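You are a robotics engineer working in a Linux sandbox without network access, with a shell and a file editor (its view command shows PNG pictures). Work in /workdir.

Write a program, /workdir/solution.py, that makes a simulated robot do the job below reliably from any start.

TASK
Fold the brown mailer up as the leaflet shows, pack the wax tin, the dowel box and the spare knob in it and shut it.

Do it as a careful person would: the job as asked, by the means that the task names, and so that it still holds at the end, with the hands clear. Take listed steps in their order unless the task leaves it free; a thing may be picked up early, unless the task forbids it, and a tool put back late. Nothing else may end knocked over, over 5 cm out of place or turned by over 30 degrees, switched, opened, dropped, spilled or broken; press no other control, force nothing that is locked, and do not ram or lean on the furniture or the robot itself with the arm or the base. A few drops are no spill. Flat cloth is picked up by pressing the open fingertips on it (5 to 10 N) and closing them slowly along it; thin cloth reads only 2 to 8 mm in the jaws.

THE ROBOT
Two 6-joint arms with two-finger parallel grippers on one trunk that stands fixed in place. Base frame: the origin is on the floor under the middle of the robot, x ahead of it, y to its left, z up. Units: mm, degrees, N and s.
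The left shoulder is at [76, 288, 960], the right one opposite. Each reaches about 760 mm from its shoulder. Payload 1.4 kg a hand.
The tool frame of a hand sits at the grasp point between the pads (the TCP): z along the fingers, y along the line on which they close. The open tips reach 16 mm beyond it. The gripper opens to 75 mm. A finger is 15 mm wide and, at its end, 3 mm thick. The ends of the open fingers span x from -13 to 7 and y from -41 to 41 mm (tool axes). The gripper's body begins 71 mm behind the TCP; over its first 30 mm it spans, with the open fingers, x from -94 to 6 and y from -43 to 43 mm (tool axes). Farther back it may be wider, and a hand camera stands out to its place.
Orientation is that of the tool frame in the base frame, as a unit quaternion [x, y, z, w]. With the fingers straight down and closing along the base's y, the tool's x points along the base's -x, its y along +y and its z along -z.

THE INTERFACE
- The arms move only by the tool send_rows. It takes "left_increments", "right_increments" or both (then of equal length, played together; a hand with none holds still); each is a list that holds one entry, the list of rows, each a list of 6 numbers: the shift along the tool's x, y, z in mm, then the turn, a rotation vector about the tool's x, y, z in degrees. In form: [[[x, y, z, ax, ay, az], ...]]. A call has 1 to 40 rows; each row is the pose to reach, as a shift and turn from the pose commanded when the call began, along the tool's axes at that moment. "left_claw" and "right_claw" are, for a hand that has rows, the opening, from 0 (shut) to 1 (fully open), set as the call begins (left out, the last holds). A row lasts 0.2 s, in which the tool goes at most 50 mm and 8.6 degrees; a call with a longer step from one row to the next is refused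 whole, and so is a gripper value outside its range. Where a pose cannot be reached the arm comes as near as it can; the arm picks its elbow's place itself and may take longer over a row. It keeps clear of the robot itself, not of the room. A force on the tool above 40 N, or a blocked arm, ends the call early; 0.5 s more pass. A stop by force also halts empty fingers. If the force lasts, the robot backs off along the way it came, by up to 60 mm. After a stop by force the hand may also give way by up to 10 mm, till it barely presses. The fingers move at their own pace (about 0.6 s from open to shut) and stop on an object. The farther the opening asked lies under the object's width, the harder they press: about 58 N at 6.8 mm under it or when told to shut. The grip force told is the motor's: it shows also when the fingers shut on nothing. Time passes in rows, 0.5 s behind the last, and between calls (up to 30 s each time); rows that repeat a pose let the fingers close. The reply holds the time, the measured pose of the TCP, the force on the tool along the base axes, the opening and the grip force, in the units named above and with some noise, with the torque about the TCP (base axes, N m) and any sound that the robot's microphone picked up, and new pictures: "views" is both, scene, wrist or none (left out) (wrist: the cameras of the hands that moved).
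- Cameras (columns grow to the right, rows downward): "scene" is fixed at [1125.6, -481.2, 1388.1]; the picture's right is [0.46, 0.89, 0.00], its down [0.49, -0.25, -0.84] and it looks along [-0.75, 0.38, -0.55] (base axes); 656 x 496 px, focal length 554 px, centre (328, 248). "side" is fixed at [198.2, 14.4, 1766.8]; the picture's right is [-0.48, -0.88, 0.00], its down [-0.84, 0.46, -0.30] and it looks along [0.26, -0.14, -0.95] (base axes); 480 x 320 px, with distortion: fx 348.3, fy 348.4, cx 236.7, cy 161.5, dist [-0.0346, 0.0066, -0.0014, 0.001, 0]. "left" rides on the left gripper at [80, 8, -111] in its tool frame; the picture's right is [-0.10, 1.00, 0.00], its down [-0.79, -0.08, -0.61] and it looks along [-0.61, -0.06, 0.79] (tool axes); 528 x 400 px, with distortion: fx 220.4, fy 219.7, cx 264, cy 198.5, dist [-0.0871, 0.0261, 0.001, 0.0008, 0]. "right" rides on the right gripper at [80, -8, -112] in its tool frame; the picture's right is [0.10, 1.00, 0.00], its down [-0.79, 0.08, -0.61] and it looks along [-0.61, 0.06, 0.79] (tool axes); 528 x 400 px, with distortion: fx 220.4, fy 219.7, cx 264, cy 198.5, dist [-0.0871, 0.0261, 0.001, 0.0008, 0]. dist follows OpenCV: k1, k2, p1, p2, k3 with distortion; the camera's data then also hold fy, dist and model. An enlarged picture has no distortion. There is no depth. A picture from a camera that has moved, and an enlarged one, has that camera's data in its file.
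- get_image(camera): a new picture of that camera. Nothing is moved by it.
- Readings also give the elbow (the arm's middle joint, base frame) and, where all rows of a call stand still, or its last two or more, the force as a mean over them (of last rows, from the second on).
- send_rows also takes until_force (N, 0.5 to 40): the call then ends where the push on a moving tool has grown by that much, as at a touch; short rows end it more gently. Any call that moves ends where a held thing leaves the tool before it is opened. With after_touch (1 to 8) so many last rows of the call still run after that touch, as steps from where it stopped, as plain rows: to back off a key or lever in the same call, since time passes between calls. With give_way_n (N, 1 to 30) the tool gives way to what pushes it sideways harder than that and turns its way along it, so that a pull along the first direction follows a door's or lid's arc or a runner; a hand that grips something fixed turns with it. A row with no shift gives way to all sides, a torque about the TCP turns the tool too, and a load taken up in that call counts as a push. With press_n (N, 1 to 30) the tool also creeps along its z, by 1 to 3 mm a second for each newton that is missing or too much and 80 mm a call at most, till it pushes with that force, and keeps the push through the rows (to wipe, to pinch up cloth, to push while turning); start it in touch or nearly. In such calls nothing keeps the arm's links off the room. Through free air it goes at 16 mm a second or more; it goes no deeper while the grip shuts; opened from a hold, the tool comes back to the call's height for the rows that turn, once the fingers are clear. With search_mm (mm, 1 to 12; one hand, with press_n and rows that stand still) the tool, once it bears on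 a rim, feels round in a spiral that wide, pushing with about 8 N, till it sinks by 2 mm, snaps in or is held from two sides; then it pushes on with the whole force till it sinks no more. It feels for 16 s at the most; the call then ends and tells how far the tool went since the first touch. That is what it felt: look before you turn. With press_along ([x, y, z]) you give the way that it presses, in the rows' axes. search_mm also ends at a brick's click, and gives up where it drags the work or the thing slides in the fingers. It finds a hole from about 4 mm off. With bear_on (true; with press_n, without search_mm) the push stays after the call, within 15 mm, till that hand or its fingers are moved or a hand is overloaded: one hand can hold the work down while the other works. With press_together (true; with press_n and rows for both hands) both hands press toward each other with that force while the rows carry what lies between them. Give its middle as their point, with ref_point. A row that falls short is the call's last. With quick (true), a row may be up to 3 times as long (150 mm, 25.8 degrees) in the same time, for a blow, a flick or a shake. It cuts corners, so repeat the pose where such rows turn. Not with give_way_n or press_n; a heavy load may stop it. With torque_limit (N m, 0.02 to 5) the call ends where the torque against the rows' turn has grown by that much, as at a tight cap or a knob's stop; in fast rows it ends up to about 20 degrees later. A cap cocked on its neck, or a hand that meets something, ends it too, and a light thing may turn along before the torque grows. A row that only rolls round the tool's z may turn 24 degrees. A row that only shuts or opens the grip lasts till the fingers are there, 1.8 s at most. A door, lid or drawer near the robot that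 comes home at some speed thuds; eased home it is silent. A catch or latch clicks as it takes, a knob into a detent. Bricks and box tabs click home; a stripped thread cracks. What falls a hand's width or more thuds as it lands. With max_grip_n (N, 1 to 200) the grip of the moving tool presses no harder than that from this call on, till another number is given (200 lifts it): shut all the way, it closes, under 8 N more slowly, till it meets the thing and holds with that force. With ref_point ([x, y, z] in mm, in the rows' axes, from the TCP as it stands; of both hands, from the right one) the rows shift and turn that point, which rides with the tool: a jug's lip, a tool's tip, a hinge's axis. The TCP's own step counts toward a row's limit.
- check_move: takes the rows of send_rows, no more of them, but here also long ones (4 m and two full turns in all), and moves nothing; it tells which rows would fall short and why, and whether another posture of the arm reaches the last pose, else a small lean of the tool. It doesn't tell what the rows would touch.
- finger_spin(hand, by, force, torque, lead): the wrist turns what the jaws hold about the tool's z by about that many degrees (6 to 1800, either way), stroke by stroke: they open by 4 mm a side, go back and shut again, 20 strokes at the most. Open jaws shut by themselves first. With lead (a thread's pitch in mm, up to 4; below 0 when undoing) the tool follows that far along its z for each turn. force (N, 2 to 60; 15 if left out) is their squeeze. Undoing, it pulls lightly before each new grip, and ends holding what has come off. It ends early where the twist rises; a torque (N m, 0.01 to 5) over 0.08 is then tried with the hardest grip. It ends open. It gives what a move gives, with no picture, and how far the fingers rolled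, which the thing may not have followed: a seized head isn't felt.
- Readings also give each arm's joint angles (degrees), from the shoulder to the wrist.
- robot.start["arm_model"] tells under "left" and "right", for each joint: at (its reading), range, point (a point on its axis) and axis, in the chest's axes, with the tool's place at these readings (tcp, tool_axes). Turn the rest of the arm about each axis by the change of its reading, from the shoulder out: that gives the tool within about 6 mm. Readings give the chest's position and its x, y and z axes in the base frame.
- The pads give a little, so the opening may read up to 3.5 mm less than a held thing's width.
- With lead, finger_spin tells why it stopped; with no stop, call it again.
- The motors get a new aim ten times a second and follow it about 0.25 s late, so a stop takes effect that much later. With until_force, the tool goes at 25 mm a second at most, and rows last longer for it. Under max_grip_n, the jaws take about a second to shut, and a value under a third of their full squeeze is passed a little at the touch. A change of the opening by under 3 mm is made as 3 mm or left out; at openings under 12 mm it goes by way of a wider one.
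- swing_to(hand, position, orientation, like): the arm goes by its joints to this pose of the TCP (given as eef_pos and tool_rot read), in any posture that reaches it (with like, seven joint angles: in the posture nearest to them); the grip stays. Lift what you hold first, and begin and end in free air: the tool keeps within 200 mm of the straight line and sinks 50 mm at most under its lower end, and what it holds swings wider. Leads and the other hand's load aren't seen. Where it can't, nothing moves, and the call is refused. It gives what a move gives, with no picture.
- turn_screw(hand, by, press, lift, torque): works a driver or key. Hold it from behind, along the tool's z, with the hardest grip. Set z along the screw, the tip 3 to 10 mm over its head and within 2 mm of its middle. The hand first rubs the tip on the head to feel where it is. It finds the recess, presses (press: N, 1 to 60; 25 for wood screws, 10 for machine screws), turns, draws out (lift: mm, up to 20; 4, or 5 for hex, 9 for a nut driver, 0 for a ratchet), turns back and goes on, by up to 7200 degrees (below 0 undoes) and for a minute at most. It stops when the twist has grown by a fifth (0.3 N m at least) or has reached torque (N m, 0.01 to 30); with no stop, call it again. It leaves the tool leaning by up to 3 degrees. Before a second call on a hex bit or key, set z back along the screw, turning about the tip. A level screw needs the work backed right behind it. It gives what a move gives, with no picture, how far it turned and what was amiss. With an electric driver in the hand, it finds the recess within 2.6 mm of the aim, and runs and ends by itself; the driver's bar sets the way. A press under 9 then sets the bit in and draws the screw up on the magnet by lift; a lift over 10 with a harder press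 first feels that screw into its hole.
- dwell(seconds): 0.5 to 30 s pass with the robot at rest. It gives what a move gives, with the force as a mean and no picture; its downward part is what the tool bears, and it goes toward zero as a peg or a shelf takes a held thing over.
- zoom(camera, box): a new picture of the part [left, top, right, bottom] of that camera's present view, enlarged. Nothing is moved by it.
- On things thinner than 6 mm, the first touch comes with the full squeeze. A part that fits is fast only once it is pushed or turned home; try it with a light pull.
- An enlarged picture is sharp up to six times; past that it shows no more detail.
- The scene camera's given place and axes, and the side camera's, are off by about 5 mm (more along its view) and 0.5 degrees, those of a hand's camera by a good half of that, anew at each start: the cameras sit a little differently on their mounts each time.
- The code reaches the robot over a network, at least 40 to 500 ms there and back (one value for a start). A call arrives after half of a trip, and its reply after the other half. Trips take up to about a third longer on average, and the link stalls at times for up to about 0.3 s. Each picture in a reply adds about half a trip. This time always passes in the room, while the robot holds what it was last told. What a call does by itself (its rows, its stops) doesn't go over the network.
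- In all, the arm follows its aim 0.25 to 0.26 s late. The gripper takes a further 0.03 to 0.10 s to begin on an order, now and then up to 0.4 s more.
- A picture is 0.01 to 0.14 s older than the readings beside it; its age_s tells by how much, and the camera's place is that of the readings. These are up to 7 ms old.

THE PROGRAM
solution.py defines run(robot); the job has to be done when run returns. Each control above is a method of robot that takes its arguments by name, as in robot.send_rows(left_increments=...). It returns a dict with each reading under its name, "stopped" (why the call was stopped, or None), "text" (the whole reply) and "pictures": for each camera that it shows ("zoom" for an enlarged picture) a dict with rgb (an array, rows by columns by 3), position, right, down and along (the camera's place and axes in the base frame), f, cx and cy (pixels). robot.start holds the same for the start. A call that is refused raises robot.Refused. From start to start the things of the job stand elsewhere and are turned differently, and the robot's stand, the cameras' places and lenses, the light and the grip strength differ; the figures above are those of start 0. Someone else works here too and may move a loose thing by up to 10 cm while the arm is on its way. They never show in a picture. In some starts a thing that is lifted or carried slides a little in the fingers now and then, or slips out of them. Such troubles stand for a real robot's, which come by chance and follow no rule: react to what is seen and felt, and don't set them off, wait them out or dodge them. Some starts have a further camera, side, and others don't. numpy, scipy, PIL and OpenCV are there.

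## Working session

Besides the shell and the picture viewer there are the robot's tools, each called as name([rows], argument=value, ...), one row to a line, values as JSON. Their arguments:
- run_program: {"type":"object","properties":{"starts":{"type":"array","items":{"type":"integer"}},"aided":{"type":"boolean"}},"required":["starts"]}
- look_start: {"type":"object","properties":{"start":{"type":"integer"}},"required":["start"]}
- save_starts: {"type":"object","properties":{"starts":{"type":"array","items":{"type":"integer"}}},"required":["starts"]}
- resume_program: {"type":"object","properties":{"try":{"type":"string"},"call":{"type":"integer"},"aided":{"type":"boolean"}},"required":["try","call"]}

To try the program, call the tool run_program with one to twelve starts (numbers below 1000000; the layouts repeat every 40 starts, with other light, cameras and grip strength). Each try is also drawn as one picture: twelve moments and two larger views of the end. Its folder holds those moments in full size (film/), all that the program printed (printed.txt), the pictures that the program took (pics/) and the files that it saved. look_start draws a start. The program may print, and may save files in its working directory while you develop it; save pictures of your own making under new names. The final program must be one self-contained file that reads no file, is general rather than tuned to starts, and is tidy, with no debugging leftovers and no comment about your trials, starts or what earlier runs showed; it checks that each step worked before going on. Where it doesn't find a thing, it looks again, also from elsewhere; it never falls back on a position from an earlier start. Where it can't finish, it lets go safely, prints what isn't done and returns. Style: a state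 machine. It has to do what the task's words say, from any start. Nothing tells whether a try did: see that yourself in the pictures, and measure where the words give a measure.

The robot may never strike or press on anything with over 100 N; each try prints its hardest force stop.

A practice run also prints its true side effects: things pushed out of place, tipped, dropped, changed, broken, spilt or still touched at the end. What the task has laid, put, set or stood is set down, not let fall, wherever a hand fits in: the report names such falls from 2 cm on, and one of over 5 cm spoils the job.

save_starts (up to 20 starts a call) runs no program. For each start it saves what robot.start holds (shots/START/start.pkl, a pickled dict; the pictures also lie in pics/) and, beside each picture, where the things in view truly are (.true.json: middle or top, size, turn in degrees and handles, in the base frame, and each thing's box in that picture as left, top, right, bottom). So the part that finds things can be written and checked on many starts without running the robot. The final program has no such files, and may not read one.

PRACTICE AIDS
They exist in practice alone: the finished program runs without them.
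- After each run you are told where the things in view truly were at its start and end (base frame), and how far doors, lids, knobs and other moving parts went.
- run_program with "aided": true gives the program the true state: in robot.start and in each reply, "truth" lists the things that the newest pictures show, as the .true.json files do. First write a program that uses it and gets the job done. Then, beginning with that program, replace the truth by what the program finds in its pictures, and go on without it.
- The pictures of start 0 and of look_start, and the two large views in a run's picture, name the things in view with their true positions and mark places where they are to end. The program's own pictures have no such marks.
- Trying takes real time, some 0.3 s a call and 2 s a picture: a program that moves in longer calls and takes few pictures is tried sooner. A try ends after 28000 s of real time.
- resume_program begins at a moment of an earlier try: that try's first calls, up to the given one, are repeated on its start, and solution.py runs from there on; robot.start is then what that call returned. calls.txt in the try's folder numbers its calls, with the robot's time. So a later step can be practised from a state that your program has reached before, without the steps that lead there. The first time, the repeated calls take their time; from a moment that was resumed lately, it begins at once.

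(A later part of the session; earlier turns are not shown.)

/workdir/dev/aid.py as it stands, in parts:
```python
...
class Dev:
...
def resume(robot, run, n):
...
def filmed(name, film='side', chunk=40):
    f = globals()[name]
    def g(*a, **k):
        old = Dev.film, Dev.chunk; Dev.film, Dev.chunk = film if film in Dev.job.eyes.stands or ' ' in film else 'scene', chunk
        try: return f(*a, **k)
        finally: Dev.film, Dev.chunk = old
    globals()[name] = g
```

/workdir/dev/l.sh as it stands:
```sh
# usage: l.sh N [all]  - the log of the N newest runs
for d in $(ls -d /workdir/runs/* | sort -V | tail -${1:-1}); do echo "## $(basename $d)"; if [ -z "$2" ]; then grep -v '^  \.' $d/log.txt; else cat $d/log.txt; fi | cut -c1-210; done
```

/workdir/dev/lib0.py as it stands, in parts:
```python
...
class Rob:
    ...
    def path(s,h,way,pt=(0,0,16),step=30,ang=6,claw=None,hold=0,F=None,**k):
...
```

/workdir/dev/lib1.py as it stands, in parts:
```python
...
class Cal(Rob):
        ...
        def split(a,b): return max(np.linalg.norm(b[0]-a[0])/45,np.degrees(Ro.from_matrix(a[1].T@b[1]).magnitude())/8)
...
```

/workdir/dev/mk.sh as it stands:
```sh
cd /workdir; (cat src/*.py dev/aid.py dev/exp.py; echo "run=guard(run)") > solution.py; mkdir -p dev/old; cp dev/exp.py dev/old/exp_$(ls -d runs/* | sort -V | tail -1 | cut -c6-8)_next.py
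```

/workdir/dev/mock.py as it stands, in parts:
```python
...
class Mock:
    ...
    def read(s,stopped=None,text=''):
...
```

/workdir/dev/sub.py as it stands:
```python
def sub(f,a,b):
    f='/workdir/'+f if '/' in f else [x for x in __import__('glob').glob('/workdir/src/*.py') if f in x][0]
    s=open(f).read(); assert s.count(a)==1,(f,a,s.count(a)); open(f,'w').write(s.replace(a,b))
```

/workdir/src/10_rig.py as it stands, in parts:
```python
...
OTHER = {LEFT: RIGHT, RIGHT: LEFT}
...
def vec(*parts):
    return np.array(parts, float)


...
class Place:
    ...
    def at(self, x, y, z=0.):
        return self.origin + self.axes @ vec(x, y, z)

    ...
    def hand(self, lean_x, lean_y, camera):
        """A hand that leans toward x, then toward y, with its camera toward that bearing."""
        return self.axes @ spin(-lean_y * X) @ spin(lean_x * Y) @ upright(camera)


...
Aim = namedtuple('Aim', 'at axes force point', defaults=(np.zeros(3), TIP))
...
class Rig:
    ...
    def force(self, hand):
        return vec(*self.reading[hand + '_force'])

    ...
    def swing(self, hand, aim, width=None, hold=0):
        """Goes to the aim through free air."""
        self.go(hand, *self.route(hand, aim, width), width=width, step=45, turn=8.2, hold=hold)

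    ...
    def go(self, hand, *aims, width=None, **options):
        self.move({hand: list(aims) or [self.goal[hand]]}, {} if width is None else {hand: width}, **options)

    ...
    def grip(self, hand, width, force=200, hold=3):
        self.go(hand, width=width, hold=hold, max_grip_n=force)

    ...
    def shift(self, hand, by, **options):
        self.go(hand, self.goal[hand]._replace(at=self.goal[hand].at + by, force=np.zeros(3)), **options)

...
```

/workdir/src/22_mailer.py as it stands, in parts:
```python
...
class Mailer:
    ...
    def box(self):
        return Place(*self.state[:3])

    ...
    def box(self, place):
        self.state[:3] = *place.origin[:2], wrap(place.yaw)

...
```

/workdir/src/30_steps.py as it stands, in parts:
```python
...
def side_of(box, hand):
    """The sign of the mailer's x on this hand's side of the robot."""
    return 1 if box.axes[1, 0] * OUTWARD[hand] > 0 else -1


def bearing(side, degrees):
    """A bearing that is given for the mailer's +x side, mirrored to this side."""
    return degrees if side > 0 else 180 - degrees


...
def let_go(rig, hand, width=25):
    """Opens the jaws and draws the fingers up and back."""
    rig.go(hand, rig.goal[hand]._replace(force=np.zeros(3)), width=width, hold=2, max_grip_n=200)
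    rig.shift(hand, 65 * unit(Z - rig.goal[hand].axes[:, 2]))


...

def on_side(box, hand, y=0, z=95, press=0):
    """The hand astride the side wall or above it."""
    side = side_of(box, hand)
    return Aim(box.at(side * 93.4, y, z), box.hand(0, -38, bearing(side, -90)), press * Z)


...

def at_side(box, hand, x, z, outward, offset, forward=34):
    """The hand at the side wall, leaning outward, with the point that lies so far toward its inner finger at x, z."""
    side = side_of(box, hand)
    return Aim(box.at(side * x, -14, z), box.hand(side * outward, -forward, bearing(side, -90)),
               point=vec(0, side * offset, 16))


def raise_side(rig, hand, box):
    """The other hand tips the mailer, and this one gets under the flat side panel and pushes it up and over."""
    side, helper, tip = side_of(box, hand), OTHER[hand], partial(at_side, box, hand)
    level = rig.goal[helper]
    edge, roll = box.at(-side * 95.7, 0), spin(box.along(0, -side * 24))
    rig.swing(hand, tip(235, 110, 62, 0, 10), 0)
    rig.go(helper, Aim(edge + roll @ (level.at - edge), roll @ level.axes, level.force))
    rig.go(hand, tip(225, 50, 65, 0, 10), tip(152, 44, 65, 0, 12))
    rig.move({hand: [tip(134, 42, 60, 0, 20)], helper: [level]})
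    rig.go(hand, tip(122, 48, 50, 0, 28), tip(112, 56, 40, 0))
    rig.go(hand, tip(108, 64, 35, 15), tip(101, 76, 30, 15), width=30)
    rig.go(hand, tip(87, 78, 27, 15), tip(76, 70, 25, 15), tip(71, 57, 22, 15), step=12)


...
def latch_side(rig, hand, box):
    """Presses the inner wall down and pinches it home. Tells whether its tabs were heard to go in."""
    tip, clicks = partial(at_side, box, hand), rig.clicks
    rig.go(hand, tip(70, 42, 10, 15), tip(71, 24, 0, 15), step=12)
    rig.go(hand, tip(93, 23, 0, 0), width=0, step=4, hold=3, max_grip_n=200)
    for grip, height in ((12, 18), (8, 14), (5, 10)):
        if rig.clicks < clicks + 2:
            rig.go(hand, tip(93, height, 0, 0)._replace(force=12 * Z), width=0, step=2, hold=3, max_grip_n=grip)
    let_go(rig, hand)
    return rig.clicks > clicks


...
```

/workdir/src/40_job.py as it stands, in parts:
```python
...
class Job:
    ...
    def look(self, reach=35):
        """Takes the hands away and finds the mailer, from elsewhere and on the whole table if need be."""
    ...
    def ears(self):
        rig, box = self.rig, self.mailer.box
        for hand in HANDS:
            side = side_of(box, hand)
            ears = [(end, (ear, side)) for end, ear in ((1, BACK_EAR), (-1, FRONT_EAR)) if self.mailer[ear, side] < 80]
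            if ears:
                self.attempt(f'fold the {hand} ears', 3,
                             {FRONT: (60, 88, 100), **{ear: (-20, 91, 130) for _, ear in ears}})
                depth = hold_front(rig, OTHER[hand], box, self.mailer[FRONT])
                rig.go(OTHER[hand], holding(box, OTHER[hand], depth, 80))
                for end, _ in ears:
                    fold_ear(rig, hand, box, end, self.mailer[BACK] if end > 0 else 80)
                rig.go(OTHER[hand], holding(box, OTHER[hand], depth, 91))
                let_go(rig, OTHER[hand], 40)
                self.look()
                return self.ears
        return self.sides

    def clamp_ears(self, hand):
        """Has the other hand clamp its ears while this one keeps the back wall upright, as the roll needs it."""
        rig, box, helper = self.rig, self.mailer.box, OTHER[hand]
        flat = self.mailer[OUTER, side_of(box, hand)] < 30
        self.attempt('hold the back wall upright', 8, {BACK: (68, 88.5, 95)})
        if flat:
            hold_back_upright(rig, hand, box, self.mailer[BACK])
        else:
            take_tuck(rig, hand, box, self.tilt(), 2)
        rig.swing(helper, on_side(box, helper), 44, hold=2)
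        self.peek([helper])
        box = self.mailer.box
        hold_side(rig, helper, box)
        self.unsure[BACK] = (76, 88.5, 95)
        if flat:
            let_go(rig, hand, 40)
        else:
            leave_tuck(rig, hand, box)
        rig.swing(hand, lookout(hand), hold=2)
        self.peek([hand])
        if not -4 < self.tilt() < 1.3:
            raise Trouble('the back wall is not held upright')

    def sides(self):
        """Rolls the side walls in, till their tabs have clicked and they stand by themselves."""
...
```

```bash
cd /workdir; sh dev/l.sh 1 all
```

```text
## 076_start44
  . 297 hold_back_.go r w40 e[-1  0  0] F[1 0 1] 413,0,-90 fw=87.4 bw=73.7 rfe=92.5 rbe=89.3 rwt=-0.4 riw=0.4 lfe=91.4 lbe=91.1
  . 300 hold_back_.grip r w1 e[-1  0  0] F[1 0 1] 414,2,-91 rbe=88.9
  . 303 hold_back_.go r w1 e[1 0 0] F[0 1 2] 419,3,-93 bw=89.1 rbe=87.2 row=0.5
LOOK 12 n307 t577 q0.69 409,5,-93.1 d[ 0.5  0.2 -0.5] bw=89-1 lwt~3 (1s)
  . 311 hold_side.go l w44 e[ 0 -1  1] F[0 0 0] 419,3,-93
  . 314 hold_side.grip l w1 e[-1  0  0] F[0 0 1] 419,2,-93 lfe=90.1 lbe=90.2
  . 317 hold_side.go l w1 e[-2  0 -1] F[ 1 -1  2] 418,2,-93 lfe=89.7 lbe=89.7
  . 318 clamp_ears.let_go r w40 e[ 0 -1  0] F[ 0 -1  0] 
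  . 319 clamp_ears.let_go r w40 e[ 0 -1 -1] F[0 0 0] 
LOOK 13 n323 t592 q0.67 409,2,-92.6 d[ 1.2 -1.4 -0.1] low=0-4 lwt=-0+4 (1s)
  . 327 raise_side.go l w1 e[-8  6 -7] F[ 1 -1  3] 417,16,-91 bw=90.9 lfe=87.8 lbe=88.0 low=22.1
  . 330 raise_side.go r w0 e[0 0 0] F[ 2 -1 -2] 417,16,-91 row=0.9
  . 333 raise_side.move r w0 e[-1 -1 -2] F[ 0 -1 -1] l w1 e[-11   5  -7] F[-1  0  2] 414,7,-91 rbe=87.7 row=42.3 rwt=5.1 riw=4.2 lfe=88.4 lbe=88.7 low=8.3
  . 336 raise_side.go r w0 e[-1 -3 -3] F[ 2 -1 -1] 413,7,-92 rbe=88.7 row=66.5 rwt=2.9 riw=1.8 lfe=88.9 lbe=89.1
  . 339 raise_side.go r w30 e[-2 -2 -3] F[-1 -1 -1] 412,8,-93 rbe=89.1 row=79.5 lfe=89.7 lbe=89.8
  . 342 raise_side.go r w30 e[0 0 0] F[-2 -1  2] 412,9,-93 rbe=89.6 row=90.0 rwt=88.0 riw=7.9
  . 345 latch_side.go r w30 e[5 5 4] F[ 0 -1  2] 412,8,-93 rfe=89.8 row=89.0 rwt=100.2 riw=48.0
  . 348 latch_side.go r w6 e[4 5 4] F[0 4 7] 413,8,-93 row=89.7 rwt=75.1 riw=105.3 lfe=90.6 lbe=90.5
   text 349  heard: click, click
  . 351 latch_side.go r w6 e[1 4 3] F[-1  2 16] 413,8,-93 rwt=88.4 riw=92.1 lfe=90.2 lbe=90.1
  . 354 latch_side.let_go r w26 e[1 0 1] F[0 0 0] 413,8,-93 fw=86.7
  . 357 latch_side.let_go r w26 e[ 0 -1 -2] F[ 0 -1 -1] 413,8,-93
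  . 358 sides.let_go l w40 e[-1  0 -2] F[1 0 0] 
  . 359 sides.let_go l w40 e[ 0  0 -2] F[ 2 -1 -1] 
LOOK 14 n365 t626 q0.52 403,9,-92.3 d[ 0.5 -0.5  0.2] fw~87 bw~89 rbe=90-4 row=90+6 rwt=88-3 riw=92+2 lwt~5 (3s)
STATE sides 293..365 t626 real101
END n365 t626 real101
```

```bash
cd /workdir; python - <<'E'
import sys; sys.path.insert(0,'dev')
from sub import sub
s=open('src/30_steps.py').read()
a=s.index('def on_side('); b=s.index('def at_side(')
s=s[:a]+'''def on_side(box, hand, y=-5, z=91, press=0):
    """The hand astride the side wall or above it, with the lowest corner of its fingertips at y, z."""
    side = side_of(box, hand)
    return Aim(box.at(side * 93.4, y, z), box.hand(0, -38, bearing(side, -90)), press * Z, vec(6, 0, 16))


def hold_side(rig, hand, box):
    """Stands the fingertips on the base and clamps both ears, or the finished wall, on this hand's side."""
    astride = partial(on_side, box, hand)
    rig.swing(hand, astride(), 44)
    rig.go(hand, astride(0, 60), astride(8, 22))
    rig.go(hand, astride(8, 9), astride(8, 4), astride(8, 1.6), astride(8, 1.6, 4), width=16, hold=2)
    rig.grip(hand, 0)
    rig.go(hand, astride(8, 1.6, 8))


'''+s[b:]
open('src/30_steps.py','w').write(s)
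sub('30_','''rig.go(helper, Aim(edge + roll @ (level.at - edge), roll @ level.axes, level.force))''','''rig.go(helper, level._replace(at=edge + roll @ (level.at - edge), axes=roll @ level.axes))''')
E
cat > dev/exp.py <<'E'
def run(robot):
    Dev.override = False; Dev.fine = .35
    job = resume(robot, '073_start44', 293)
    for n in 'hold_side raise_side latch_side'.split(): filmed(n, 'side scene', 40)
    job.sides(); job.sides()
E
sh dev/mk.sh
```

```text
(no output)
```

resume_program(try="073_start44", call=293)

```text
start 44: the program ran to its end; ended at 663 s after 102 calls; force stops 0; side effects: care box is still touched; care box left front ear is still touched; care box left back ear is still touched; care box left side is still touched; picture: runs/077_start44/film.png
truly, at the start (base frame, mm): brown mailer middle [392.0, 44.0, 741.0], turned 125.0 degrees; wax tin middle [360.0, 245.0, 750.0], turned -159.0 degrees; brown mailer inside top [388.0, 42.0, 742.0], turned 125.0 degrees; dowel box middle [417.0, -445.0, 750.0], turned 20.0 degrees; spare knob middle [466.0, -310.0, 751.0], turned -145.0 degrees; brown mailer left lid wing middle [317.0, -140.0, 741.0], turned to 0.0 degrees (shut 90.0, open 0.0); brown mailer right back ear middle [257.0, 94.0, 741.0], turned to 0.0 degrees (shut 90.0, open 0.0); brown mailer left back ear middle [393.0, -99.0, 741.0], turned to 0.0 degrees (shut 90.0, open 0.0); brown mailer right lid wing middle [193.0, 36.0, 741.0], turned to 0.0 degrees (shut 90.0, open 0.0); brown mailer back wall middle [324.0, -4.0, 741.0], turned to -0.0 degrees (shut 90.0, open 0.0); brown mailer right outer wall middle [321.0, 145.0, 741.0], turned to 0.0 degrees (shut 90.0, open 0.0); brown mailer right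 wall top middle [304.0, 169.0, 741.0], turned to 0.0 degrees (shut 90.0, open 0.0); brown mailer lid middle [257.0, -51.0, 741.0], turned to -0.0 degrees (shut 90.0, open 0.0); brown mailer right inner wall middle [288.0, 192.0, 741.0], turned to 0.0 degrees (shut 90.0, open 0.0); brown mailer tuck flap middle [192.0, -96.0, 741.0], turned to -0.0 degrees (shut 90.0, open 0.0); brown mailer left inner wall middle [496.0, -105.0, 741.0], turned to 0.0 degrees (shut 90.0, open 0.0)
truly, at the end (base frame, mm): brown mailer middle [419.0, 17.0, 741.0], turned -96.0 degrees; brown mailer inside top [423.0, 17.0, 742.0], turned -96.0 degrees; dowel box middle [417.0, -445.0, 750.0], turned 20.0 degrees; spare knob middle [555.0, -435.0, 751.0], turned -142.0 degrees; brown mailer left back ear middle [460.0, 107.0, 766.0], turned to 89.4 degrees (shut 90.0, open 0.0); brown mailer left outer wall middle [432.0, 139.0, 743.0], turned to 5.1 degrees (shut 90.0, open 0.0); brown mailer left front ear middle [397.0, 114.0, 768.0], turned to 89.4 degrees (shut 90.0, open 0.0); brown mailer left wall top middle [435.0, 168.0, 746.0], turned to 0.4 degrees (shut 90.0, open 0.0); brown mailer left inner wall middle [438.0, 197.0, 749.0], turned to 0.2 degrees (shut 90.0, open 0.0); brown mailer left lid wing middle [482.0, 118.0, 852.0], turned to -0.1 degrees (shut 90.0, open 0.0); brown mailer back wall middle [474.0, 11.0, 768.0], turned to 91.8 degrees (shut 90.0, open 0.0); brown mailer front wall middle [362.0, 23.0, 768.0], turned to 87.3 degrees (shut 90.0, open 0.0); brown mailer lid middle [471.0, 11.0, 850.0], turned to 0.9 degrees (shut 90.0, open 0.0); brown mailer right back ear middle [440.0, -80.0, 766.0], turned to 88.9 degrees (shut 90.0, open 0.0); brown mailer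 right front ear middle [377.0, -73.0, 768.0], turned to 88.9 degrees (shut 90.0, open 0.0); brown mailer tuck flap middle [467.0, 12.0, 928.0], turned to -0.4 degrees (shut 90.0, open 0.0)
truly, parts that move: brown mailer left lid wing turns from 90 (shut) to 0 (open) degrees: 0 at the start, -0.1 to 0 on the way, -0.1 at the end; brown mailer right back ear turns from 90 (shut) to 0 (open) degrees: 0 at the start, 0 to 90.3 on the way, 88.9 at the end; brown mailer left back ear turns from 90 (shut) to 0 (open) degrees: 0 at the start, 0 to 92.2 on the way, 89.4 at the end; brown mailer right lid wing turns from 90 (shut) to 0 (open) degrees: 0 at the start, -0.2 to 0 on the way, -0.2 at the end; brown mailer back wall turns from 90 (shut) to 0 (open) degrees: -0 at the start, -0 to 91.8 on the way, 91.8 at the end; brown mailer right outer wall turns from 90 (shut) to 0 (open) degrees: 0 at the start, 0 to 90.5 on the way, 50.8 at the end; brown mailer right wall top turns from 90 (shut) to 0 (open) degrees: 0 at the start, -0.4 to 101.1 on the way, 52.6 at the end; brown mailer lid turns from 90 (shut) to 0 (open) degrees: -0 at the start, -0.1 to 0.9 on the way, 0.9 at the end
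```

```bash
cd /workdir; sh dev/l.sh 1 all
```

```text
## 077_start44
  . 295 hold_back_.go r w40 e[-1  0  0] F[1 0 1] 
  . 296 hold_back_.grip r w1 e[-1  0  0] F[0 0 2] 
  . 297 hold_back_.go r w1 e[1 0 0] F[0 0 2] 
LOOK 12 n301 t576 q0.67 411,5,-94.2 bw~88 llw~3 (1s)
  . 305 hold_side.go l w44 e[-1 -1  0] F[0 1 1] 413,0,-90 fw=87.4 bw=73.7 rfe=92.5 rbe=89.3 rwt=-0.4 riw=0.4 lfe=91.4 lbe=91.1
  . 308 hold_side.go l w15 e[-2 -1 -1] F[ 0 -1  5] 413,0,-90
  . 311 hold_side.grip l w1 e[-2  1 -1] F[-3  1  6] 413,0,-90
  . 314 hold_side.go l w1 e[-3  0 -2] F[-2  1  7] 413,0,-90
  . 315 clamp_ears.let_go r w40 e[ 0  0 -1] F[ 0  0 -1] 
  . 316 clamp_ears.let_go r w40 e[ 0  0 -2] F[ 1  1 -1] 
LOOK 13 n320 t593 q0.65 411,4,-93.8 bw~88 rbe~86 (1s)
  . 324 raise_side.go l w1 e[-2  1 -2] F[ 0  1 11] 413,0,-90
  . 327 raise_side.go r w0 e[-1 -1 -1] F[ 1  0 -1] 413,0,-90
  . 330 raise_side.move r w0 e[-1 -2 -1] F[ 1 -1 -1] l w1 e[-3  0 -2] F[0 0 5] 413,0,-90
  . 333 raise_side.go r w0 e[-1 -2 -2] F[ 0 -1 -2] 413,0,-90
  . 336 raise_side.go r w30 e[-2 -2 -3] F[-1 -1 -2] 413,0,-90
  . 339 raise_side.go r w30 e[ 0 -2  0] F[-1 -2  2] 413,0,-90
  . 342 latch_side.go r w30 e[4 4 3] F[-1 -1  1] 413,0,-90
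  . 345 latch_side.go r w10 e[4 7 3] F[-2 -2 11] 413,0,-90
  . 348 latch_side.go r w10 e[1 5 5] F[-3 -1 23] 413,0,-90
  . 351 latch_side.go r w10 e[2 5 2] F[ 2  2 12] 413,0,-90
  . 354 latch_side.go r w10 e[2 5 2] F[ 0  2 12] 413,0,-90
  . 357 latch_side.let_go r w25 e[1 1 0] F[ 0  0 -1] 413,0,-90
  . 360 latch_side.let_go r w25 e[ 0  0 -2] F[ 0 -1 -1] 413,0,-90
  . 361 sides.let_go l w40 e[1 0 0] F[1 0 2] 
  . 362 sides.let_go l w40 e[ 1  0 -1] F[0 1 1] 
LOOK 14 n368 t632 q0.63 409,19,-96.3 fw~87 bw~85 row~50 rwt~85 riw~23 lwt~4 liw~3 (5s)
STATE sides 293..368 t632 real125
  . 370 take_tuck.go r w60 e[ 0  0 -1] F[-2 -1 -2] 
  . 371 take_tuck.grip r w1 e[ 0 -1 -1] F[-2 -1  0] 
  . 372 take_tuck.go r w1 e[-1 -1 -2] F[2 1 7] 
LOOK 15 n376 t647 q0.64 409,19,-96.0 bw~91 rbe~90 llw~0 low~4 (1s)
  . 380 hold_side.go l w44 e[-1 -1 -1] F[1 0 0] 413,0,-90
  . 383 hold_side.go l w16 e[-1 -1 -2] F[0 1 4] 413,0,-90
  . 386 hold_side.grip l w1 e[ 0  0 -1] F[-1  0  6] 413,0,-90
  . 389 hold_side.go l w1 e[-1  0 -2] F[ 2 -1  6] 413,0,-90
  . 390 leave_tuck.go r w40 e[ 0 -1 -1] F[-1  0  0] 
  . 391 leave_tuck.go r w40 e[-1  0 -1] F[1 1 0] 
LOOK 16 n395 t662 q0.66 410,18,-95.7 bw~91 (1s)
STATE sides 368..395 t662 real173
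g:2137 run:2153 g:2112 sides:1926 clamp_ears:1913  Trouble('the back wall is not held upright')
END n395 t662 real173
```

```bash
cd /workdir; sed -i 's/take_tuck(rig, hand, box, self.tilt(), 2)/take_tuck(rig, hand, box, self.tilt(), -1)/' src/40_job.py
cat > dev/exp.py <<'E'
def run(robot):
    Dev.override = False; Dev.fine = .35
    job = resume(robot, '073_start44', 293)
    for n in 'hold_side raise_side raise_side_again'.split(): filmed(n, 'side scene', 40)
    filmed('latch_side', 'side scene', 4)
    job.sides(); job.sides()
E
sh dev/mk.sh
```

```text
(no output)
```

resume_program(try="073_start44", call=293, aided=true)

```text
start 44: the program ran to its end; ended at 700 s after 144 calls; force stops 0; side effects: none; picture: runs/078_start44/film.png
truly, at the start (base frame, mm): brown mailer middle [392.0, 44.0, 741.0], turned 125.0 degrees; wax tin middle [360.0, 245.0, 750.0], turned -159.0 degrees; brown mailer inside top [388.0, 42.0, 742.0], turned 125.0 degrees; dowel box middle [417.0, -445.0, 750.0], turned 20.0 degrees; spare knob middle [466.0, -310.0, 751.0], turned -145.0 degrees; brown mailer left lid wing middle [317.0, -140.0, 741.0], turned to 0.0 degrees (shut 90.0, open 0.0); brown mailer right back ear middle [257.0, 94.0, 741.0], turned to 0.0 degrees (shut 90.0, open 0.0); brown mailer left back ear middle [393.0, -99.0, 741.0], turned to 0.0 degrees (shut 90.0, open 0.0); brown mailer right lid wing middle [193.0, 36.0, 741.0], turned to 0.0 degrees (shut 90.0, open 0.0); brown mailer back wall middle [324.0, -4.0, 741.0], turned to -0.0 degrees (shut 90.0, open 0.0); brown mailer right outer wall middle [321.0, 145.0, 741.0], turned to 0.0 degrees (shut 90.0, open 0.0); brown mailer right wall top middle [304.0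, 169.0, 741.0], turned to 0.0 degrees (shut 90.0, open 0.0); brown mailer lid middle [257.0, -51.0, 741.0], turned to -0.0 degrees (shut 90.0, open 0.0); brown mailer right inner wall middle [288.0, 192.0, 741.0], turned to 0.0 degrees (shut 90.0, open 0.0); brown mailer tuck flap middle [192.0, -96.0, 741.0], turned to -0.0 degrees (shut 90.0, open 0.0); brown mailer left inner wall middle [496.0, -105.0, 741.0], turned to 0.0 degrees (shut 90.0, open 0.0)
truly, at the end (base frame, mm): brown mailer middle [421.0, 31.0, 741.0], turned -97.0 degrees; wax tin middle [442.0, 441.0, 750.0], turned -115.0 degrees; brown mailer inside top [425.0, 31.0, 742.0], turned -97.0 degrees; dowel box middle [417.0, -445.0, 750.0], turned 20.0 degrees; spare knob middle [555.0, -435.0, 751.0], turned -142.0 degrees; brown mailer right lid wing middle [465.0, -83.0, 852.0], turned to -0.2 degrees (shut 90.0, open 0.0); brown mailer tuck flap middle [479.0, 24.0, 929.0], turned to -0.2 degrees (shut 90.0, open 0.0); brown mailer left lid wing middle [492.0, 131.0, 852.0], turned to -0.1 degrees (shut 90.0, open 0.0); brown mailer right wall top middle [409.0, -62.0, 795.0], turned to 88.4 degrees (shut 90.0, open 0.0); brown mailer left front ear middle [400.0, 128.0, 768.0], turned to 90.3 degrees (shut 90.0, open 0.0); brown mailer right front ear middle [377.0, -57.0, 768.0], turned to 89.5 degrees (shut 90.0, open 0.0); brown mailer right outer wall middle [409.0, -64.0, 768.0], turned to 89.5 degrees (shut 90.0, open 0.0); brown mailer lid middle [478.0, 24.0, 850.0], turned to 0.8 degrees (shut 90.0, open 0.0); brown mailer right inner wall middle [410.0, -59.0, 769.0], turned to 92.1 degrees (shut 90.0, open 0.0); brown mailer front wall middle [364.0, 39.0, 768.0], turned to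 87.1 degrees (shut 90.0, open 0.0); brown mailer right back ear middle [441.0, -65.0, 767.0], turned to 89.5 degrees (shut 90.0, open 0.0)
truly, parts that move: brown mailer left lid wing turns from 90 (shut) to 0 (open) degrees: 0 at the start, -0.1 to 0 on the way, -0.1 at the end; brown mailer right back ear turns from 90 (shut) to 0 (open) degrees: 0 at the start, 0 to 90.2 on the way, 89.5 at the end; brown mailer left back ear turns from 90 (shut) to 0 (open) degrees: 0 at the start, 0 to 91.1 on the way, 90.2 at the end; brown mailer right lid wing turns from 90 (shut) to 0 (open) degrees: 0 at the start, -0.2 to 0 on the way, -0.2 at the end; brown mailer back wall turns from 90 (shut) to 0 (open) degrees: -0 at the start, -0 to 89.6 on the way, 88.7 at the end; brown mailer right outer wall turns from 90 (shut) to 0 (open) degrees: 0 at the start, 0 to 90.5 on the way, 89.5 at the end; brown mailer right wall top turns from 90 (shut) to 0 (open) degrees: 0 at the start, -0.4 to 103.2 on the way, 88.4 at the end; brown mailer lid turns from 90 (shut) to 0 (open) degrees: -0 at the start, -0.1 to 1.1 on the way, 0.8 at the end
```

```bash
cd /workdir; sh dev/l.sh 1 all
```

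```text
## 078_start44
  . 295 hold_back_.go r w40 e[-1  0  0] F[1 0 1] 
  . 296 hold_back_.grip r w1 e[-1  0  0] F[0 0 2] 
  . 297 hold_back_.go r w1 e[1 0 0] F[0 0 3] 
LOOK 12 n301 t576 q0.67 411,5,-93.9 d[ 1.  -0.1 -0.4] bw=89-1 (1s)
  . 305 hold_side.go l w44 e[-1  0  0] F[1 0 1] 420,4,-94 fw=87.3 bw=89.1 rfe=92.5 rbe=86.6 row=0.8 rwt=-0.4 riw=0.4 lfe=91.4 lbe=91.0
  . 308 hold_side.go l w15 e[-1  0 -1] F[0 0 4] 420,4,-94 rbe=86.2
  . 311 hold_side.grip l w1 e[-2  0 -1] F[ 0 -2  6] 420,3,-94 lfe=90.9
  . 314 hold_side.go l w1 e[-3  0 -2] F[ 2 -2 10] 420,3,-94
  . 315 clamp_ears.let_go r w40 e[ 1 -1  0] F[0 0 0] 
  . 316 clamp_ears.let_go r w40 e[ 0  0 -2] F[ 1  0 -1] 
LOOK 13 n320 t593 q0.64 410,4,-93.6 d[ 1.5 -1.2 -0.1] rbe=86-0 (1s)
  . 324 raise_side.go l w1 e[-2  1 -2] F[ 1  0 10] 420,12,-94 bw=89.6 lbe=90.6 low=23.3
  . 327 raise_side.go r w0 e[-2  0  0] F[ 0 -1 -1] 420,12,-94 fw=87.7
  . 330 raise_side.move r w0 e[-1 -2 -1] F[ 1  0 -2] l w1 e[-3  0 -2] F[-1  1  6] 419,5,-95 row=44.2 rwt=4.7 riw=3.7 lbe=91.0 low=8.9
  . 333 raise_side.go r w0 e[-1 -3 -3] F[ 2  0 -1] 418,5,-95 rbe=88.3 row=69.0 rwt=2.2 riw=1.4
  . 336 raise_side.go r w30 e[-1 -3 -3] F[-2 -1  0] 418,5,-95 rbe=89.1 row=83.4
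  . 339 raise_side.go r w30 e[ 0 -2  0] F[-1 -2  3] 419,6,-95 rbe=90.2 row=90.5 rwt=85.5 riw=8.3
  . 342   r w30 [ 66 -10  37] F[-1 -1  2] 419,6,-95 rfe=92.1 rbe=89.7 rwt=102.9 riw=28.7
  . 345 latch_side.go r w30 e[4 4 3] F[-1 -1  2] 419,6,-95 rfe=91.6 riw=41.1
  . 348 latch_side.go r w13 e[4 5 3] F[-2 -2  7] 419,6,-95 rfe=90.8 row=89.6 rwt=89.1 riw=77.8
  . 351 latch_side.go r w13 e[0 4 4] F[-4 -1 24] 419,6,-95 rwt=88.3 riw=78.9
  . 354 latch_side.go r w14 e[2 4 3] F[ 0  1 14] 419,6,-95 rfe=89.4 row=89.1
  . 357 latch_side.go r w15 e[2 5 2] F[ 0  1 16] 419,6,-95 riw=79.5
  . 360 latch_side.let_go r w25 e[3 2 1] F[ 0 -1  1] 419,6,-95 rwt=87.8 riw=79.9
  . 363 latch_side.let_go r w25 e[ 0  0 -1] F[2 0 0] 419,6,-95 rfe=89.0 rbe=89.0 row=53.4 rwt=58.0 riw=46.5
  . 364 sides.let_go l w40 e[ 1 -1  0] F[0 0 2] 
  . 365 sides.let_go l w40 e[ 0  0 -2] F[ 1  0 -1] 
LOOK 14 n371 t634 q0.66 410,20,-95.6 d[ 1.  -0.3 -0.1] fw~87 bw~85 rfe=89+3 row=51-1 rwt=56+27 riw=46-30 lwt~4 (4s)
STATE sides 293..371 t634 real145
  . 373 take_tuck.go r w60 e[0 0 0] F[-3 -1  0] 
  . 374 take_tuck.grip r w1 e[0 0 0] F[1 0 1] 
  . 375 take_tuck.go r w1 e[ 1  0 -1] F[2 1 5] 
LOOK 15 n379 t648 q0.68 411,20,-95.7 d[ 0.7  1.1 -0.1] bw=89+0 rfe~93 rwt~84 riw~17 low=6-0 lwt=0+1 (1s)
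  . 383 hold_side.go l w44 e[ 0  0 -1] F[ 0  0 -1] 420,18,-96 fw=87.3 bw=88.8 lid=0.8 row=50.6 rwt=56.4 riw=46.1 low=5.7
  . 386 hold_side.go l w16 e[-1  0 -1] F[ 0 -1  4] 420,18,-96 low=0.8
  . 389 hold_side.grip l w1 e[-1  0 -1] F[0 0 3] 420,18,-96 lfe=89.7 lbe=89.7 low=5.3
  . 392 hold_side.go l w1 e[-2  0 -2] F[0 0 6] 420,18,-96
  . 393 leave_tuck.go r w40 e[-1  0 -2] F[2 0 0] 
  . 394 leave_tuck.go r w40 e[-1  0 -1] F[ 2 -1  0] 
LOOK 16 n398 t663 q0.71 411,19,-95.5 d[ 1.  -0.3  0. ] rfe=89+4 (1s)
  . 402 raise_side.go r w46 e[-2 -1 -1] F[-1 -2  0] 420,18,-96 row=81.0
  . 405 raise_side.go r w32 e[0 0 1] F[-1  0  1] 420,18,-96 row=84.3 rwt=70.2 riw=54.0
  . 408 raise_side.go r w34 e[-4 -4 -8] F[ 2  3 22] 420,18,-96 row=86.2 rwt=73.3 riw=60.2
  . 411 raise_side.go r w32 e[-1  0 -1] F[ 0  0 -1] 420,18,-96 row=84.6 rwt=59.7 riw=48.2
  . 414 raise_side.go r w30 e[-2 -2 -3] F[-1  0  0] 420,18,-96 row=83.4 rwt=63.0 riw=49.6
  . 417 latch_side.go r w30 e[1 2 2] F[-1 -1  0] 420,18,-96 rbe=89.4 row=88.0 rwt=82.4 riw=64.5
  . 420 latch_side.go r w6 e[2 1 2] F[-1  0  5] 420,20,-96 rfe=89.5 row=89.8 rwt=72.8 riw=107.4 lfe=90.2 lbe=90.2
   text 421  heard: click, click
  . 423 latch_side.go r w6 e[-1 -1  2] F[-2  0 17] 420,20,-96 rwt=88.4 riw=92.1
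  . 426 latch_side.let_go r w25 e[ 0 -1  1] F[0 1 0] 420,20,-96
  . 429 latch_side.let_go r w25 e[-1 -1 -1] F[ 0  0 -1] 420,20,-96
  . 430 sides.let_go l w40 e[ 1 -3  0] F[-1  0  1] 
  . 431 sides.let_go l w40 e[ 0  0 -2] F[0 0 0] 
LOOK 17 n437 t698 q0.64 412,33,-96.9 d[ 1.4  0.3 -0.3] bw~89 rbe=90-1 row=90+6 rwt=88-2 riw=92-28 (4s)
STATE sides 371..437 t698 real286
END n437 t698 real286
```

```bash
cd /workdir
python - <<'E'
import sys; sys.path.insert(0,'dev')
from sub import sub
sub('30_','''    rig.go(hand, tip(70, 42, 10, 15), tip(71, 24, 0, 15), step=12)
    rig.go(hand, tip(93, 23, 0, 0), width=0, step=4, hold=3, max_grip_n=200)
    for grip, height in ((12, 18), (8, 14), (5, 10)):
        if rig.clicks < clicks + 2:
            rig.go(hand, tip(93, height, 0, 0)._replace(force=12 * Z), width=0, step=2, hold=3, max_grip_n=grip)
''','''    rig.go(hand, tip(70, 42, 10, 15), tip(70, 24, 0, 15), tip(74, 12, 0, 15), step=10)
    rig.go(hand, tip(93, 12, 0, 0), width=0, step=4, hold=3, max_grip_n=200)
    for grip in (12, 8, 5):
        if rig.clicks < clicks + 2:
            rig.go(hand, tip(93, 10, 0, 0)._replace(force=16 * Z), width=0, hold=4, max_grip_n=grip)
''')
sub('30_','''    rig.go(hand, rig.goal[hand]._replace(force=np.zeros(3)), width=width, hold=2, max_grip_n=200)
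    rig.shift(hand, 65''','''    if rig.goal[hand].force.any():
        rig.shift(hand, Z)
    rig.grip(hand, width, hold=2)
    rig.shift(hand, 65''')
sub('40_','''            let_go(rig, OTHER[hand], 40)
            self.look()
            return self.sides''','''            let_go(rig, OTHER[hand])
            self.look()
            return self.sides''')
E
cat > dev/exp.py <<'E'
def run(robot):
    Dev.override = False; Dev.fine = .35
    job = resume(robot, '073_start44', 293)
    filmed('latch_side', 'side scene', 40)
    job.sides(); job.sides()
E
sh dev/mk.sh
```

```text
(no output)
```

resume_program(try="073_start44", call=293, aided=true)

```text
start 44: the program ran to its end; ended at 680 s after 98 calls; force stops 0; side effects: none; picture: runs/079_start44/film.png
truly, at the start (base frame, mm): brown mailer middle [392.0, 44.0, 741.0], turned 125.0 degrees; wax tin middle [360.0, 245.0, 750.0], turned -159.0 degrees; brown mailer inside top [388.0, 42.0, 742.0], turned 125.0 degrees; dowel box middle [417.0, -445.0, 750.0], turned 20.0 degrees; spare knob middle [466.0, -310.0, 751.0], turned -145.0 degrees; brown mailer left lid wing middle [317.0, -140.0, 741.0], turned to 0.0 degrees (shut 90.0, open 0.0); brown mailer right back ear middle [257.0, 94.0, 741.0], turned to 0.0 degrees (shut 90.0, open 0.0); brown mailer left back ear middle [393.0, -99.0, 741.0], turned to 0.0 degrees (shut 90.0, open 0.0); brown mailer right lid wing middle [193.0, 36.0, 741.0], turned to 0.0 degrees (shut 90.0, open 0.0); brown mailer back wall middle [324.0, -4.0, 741.0], turned to -0.0 degrees (shut 90.0, open 0.0); brown mailer right outer wall middle [321.0, 145.0, 741.0], turned to 0.0 degrees (shut 90.0, open 0.0); brown mailer right wall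 top middle [304.0, 169.0, 741.0], turned to 0.0 degrees (shut 90.0, open 0.0); brown mailer lid middle [257.0, -51.0, 741.0], turned to -0.0 degrees (shut 90.0, open 0.0); brown mailer right inner wall middle [288.0, 192.0, 741.0], turned to 0.0 degrees (shut 90.0, open 0.0); brown mailer tuck flap middle [192.0, -96.0, 741.0], turned to -0.0 degrees (shut 90.0, open 0.0); brown mailer left inner wall middle [496.0, -105.0, 741.0], turned to 0.0 degrees (shut 90.0, open 0.0)
truly, at the end (base frame, mm): brown mailer middle [420.0, 11.0, 741.0], turned -96.0 degrees; wax tin middle [442.0, 441.0, 750.0], turned -115.0 degrees; brown mailer inside top [424.0, 10.0, 742.0], turned -96.0 degrees; dowel box middle [417.0, -445.0, 750.0], turned 20.0 degrees; spare knob middle [555.0, -435.0, 751.0], turned -142.0 degrees; brown mailer right lid wing middle [465.0, -103.0, 852.0], turned to -0.2 degrees (shut 90.0, open 0.0); brown mailer tuck flap middle [478.0, 4.0, 929.0], turned to 0.2 degrees (shut 90.0, open 0.0); brown mailer left lid wing middle [489.0, 111.0, 852.0], turned to -0.1 degrees (shut 90.0, open 0.0); brown mailer right wall top middle [409.0, -82.0, 795.0], turned to 88.9 degrees (shut 90.0, open 0.0); brown mailer left wall top middle [430.0, 104.0, 795.0], turned to 88.2 degrees (shut 90.0, open 0.0); brown mailer right front ear middle [378.0, -79.0, 767.0], turned to 89.5 degrees (shut 90.0, open 0.0); brown mailer right outer wall middle [409.0, -85.0, 768.0], turned to 89.5 degrees (shut 90.0, open 0.0); brown mailer right inner wall middle [410.0, -80.0, 769.0], turned to 91.6 degrees (shut 90.0, open 0.0); brown mailer left front ear middle [399.0, 107.0, 767.0], turned to 89.5 degrees (shut 90.0, open 0.0); brown mailer lid middle [477.0,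 4.0, 850.0], turned to 0.4 degrees (shut 90.0, open 0.0); brown mailer left outer wall middle [431.0, 106.0, 768.0], turned to 89.5 degrees (shut 90.0, open 0.0)
truly, parts that move: brown mailer left lid wing turns from 90 (shut) to 0 (open) degrees: 0 at the start, -0.1 to 0 on the way, -0.1 at the end; brown mailer right back ear turns from 90 (shut) to 0 (open) degrees: 0 at the start, 0 to 90.1 on the way, 89.5 at the end; brown mailer left back ear turns from 90 (shut) to 0 (open) degrees: 0 at the start, 0 to 91.7 on the way, 89.5 at the end; brown mailer right lid wing turns from 90 (shut) to 0 (open) degrees: 0 at the start, -0.2 to 0 on the way, -0.2 at the end; brown mailer back wall turns from 90 (shut) to 0 (open) degrees: -0 at the start, -0 to 89.4 on the way, 88.7 at the end; brown mailer right outer wall turns from 90 (shut) to 0 (open) degrees: 0 at the start, 0 to 90.5 on the way, 89.5 at the end; brown mailer right wall top turns from 90 (shut) to 0 (open) degrees: 0 at the start, -0.4 to 101.5 on the way, 88.9 at the end; brown mailer lid turns from 90 (shut) to 0 (open) degrees: -0 at the start, -0.1 to 0.4 on the way, 0.4 at the end
```

```bash
cd /workdir; sh dev/l.sh 1 all | grep -v 'raise_side\|hold_back\|clamp_ears'
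```

```text
## 079_start44
LOOK 12 n301 t576 q0.67 412,5,-94.6 d[ 0.9 -0.6 -0.1] bw=89-1 rbe=86+0 (1s)
  . 303 hold_side.go l w44 e[-1  0  0] F[0 0 1] 
  . 304 hold_side.go l w15 e[-2 -1 -1] F[ 0 -1  6] 
  . 305 hold_side.grip l w1 e[-2  0 -1] F[-1  1  8] 
  . 306 hold_side.go l w1 e[-3  1 -2] F[ 1 -2  9] 
LOOK 13 n312 t591 q0.65 411,3,-94.1 d[ 0.7 -1.5 -0.6] (1s)
  . 322 latch_side.go r w30 e[3 4 3] F[0 1 2] 419,5,-96 fw=87.4 bw=89.4 rfe=91.0 rbe=89.5 row=89.7 rwt=101.5 riw=54.7 lfe=91.9 lbe=91.6 low=8.2
  . 325 latch_side.go r w6 e[3 2 2] F[2 2 6] 419,5,-95 rfe=89.5 rwt=72.2 riw=108.1
  . 328 latch_side.go r w6 e[-1  1  1] F[ 1  2 14] 419,5,-96 rwt=75.0 riw=105.3
   text 329  heard: click, click
  . 331 latch_side.go r w6 e[-1  2  0] F[ 5  3 10] 419,5,-96 rwt=88.1 riw=92.4
  . 334 latch_side.let_go r w6 e[3 3 2] F[1 0 0] 419,5,-96
  . 337 latch_side.let_go r w26 e[1 1 1] F[0 0 0] 419,5,-96
  . 340 latch_side.let_go r w26 e[ 0  0 -2] F[ 0  1 -1] 419,5,-96
  . 341 sides.let_go l w1 e[ 0  1 -1] F[1 0 1] 
  . 342 sides.let_go l w25 e[ 0  0 -1] F[-1 -1  1] 
  . 343 sides.let_go l w25 e[ 0  0 -2] F[ 1 -1 -1] 
LOOK 14 n349 t630 q0.62 411,14,-96.0 d[ 0.9 -0.3 -0.4] fw~87 bw~89 rbe=90-5 row=90+7 rwt=88-2 riw=92+2 low~3 lwt~5 (3s)
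STATE sides 293..349 t630 real132
  . 351 hold_side.go r w44 e[-1  0  1] F[-1 -1  1] 
  . 352 hold_side.go r w16 e[-2  0 -1] F[0 0 4] 
  . 353 hold_side.grip r w6 e[-1  0 -1] F[-1  0  3] 
  . 354 hold_side.go r w6 e[-3  1 -1] F[2 1 9] 
  . 364 latch_side.go l w30 e[ 4 -4  2] F[ 1 -3  0] 420,13,-96 bw=88.7 rwt=88.8 riw=91.8 lfe=91.0 lbe=91.0 low=90.0 lwt=102.2 liw=50.9
  . 367 latch_side.go l w6 e[ 4 -1  1] F[-1  0  4] 420,10,-97 lfe=89.5 lbe=89.5 lwt=72.0 liw=108.3
  . 370 latch_side.go l w6 e[-2  1 -2] F[ 2 -2 14] 420,10,-96 lwt=74.8 liw=105.5
   text 371  heard: click, click
  . 373 latch_side.go l w6 e[-2  1 -2] F[ 4 -2 10] 420,10,-96 fw=87.8 low=89.5 lwt=88.2 liw=92.2
  . 376 latch_side.let_go l w6 e[ 3 -2  0] F[-1  1  2] 420,10,-96
  . 379 latch_side.let_go l w25 e[ 2 -1  0] F[0 1 0] 420,10,-96
  . 382 latch_side.let_go l w25 e[ 0  0 -2] F[ 2 -1 -1] 420,10,-96
  . 383 sides.let_go r w5 e[-2 -2  0] F[0 0 0] 
  . 384 sides.let_go r w25 e[ 0 -1  0] F[0 0 0] 
  . 385 sides.let_go r w25 e[-1  0 -1] F[1 0 0] 
LOOK 15 n391 t679 q0.65 411,12,-96.1 d[ 1.4  0.1 -0.6] fw~89 bw~89 rbe~84 row=90+7 low=90-0 lwt=88-5 liw~93 (3s)
STATE sides 349..391 t679 real221
END n391 t679 real221
```

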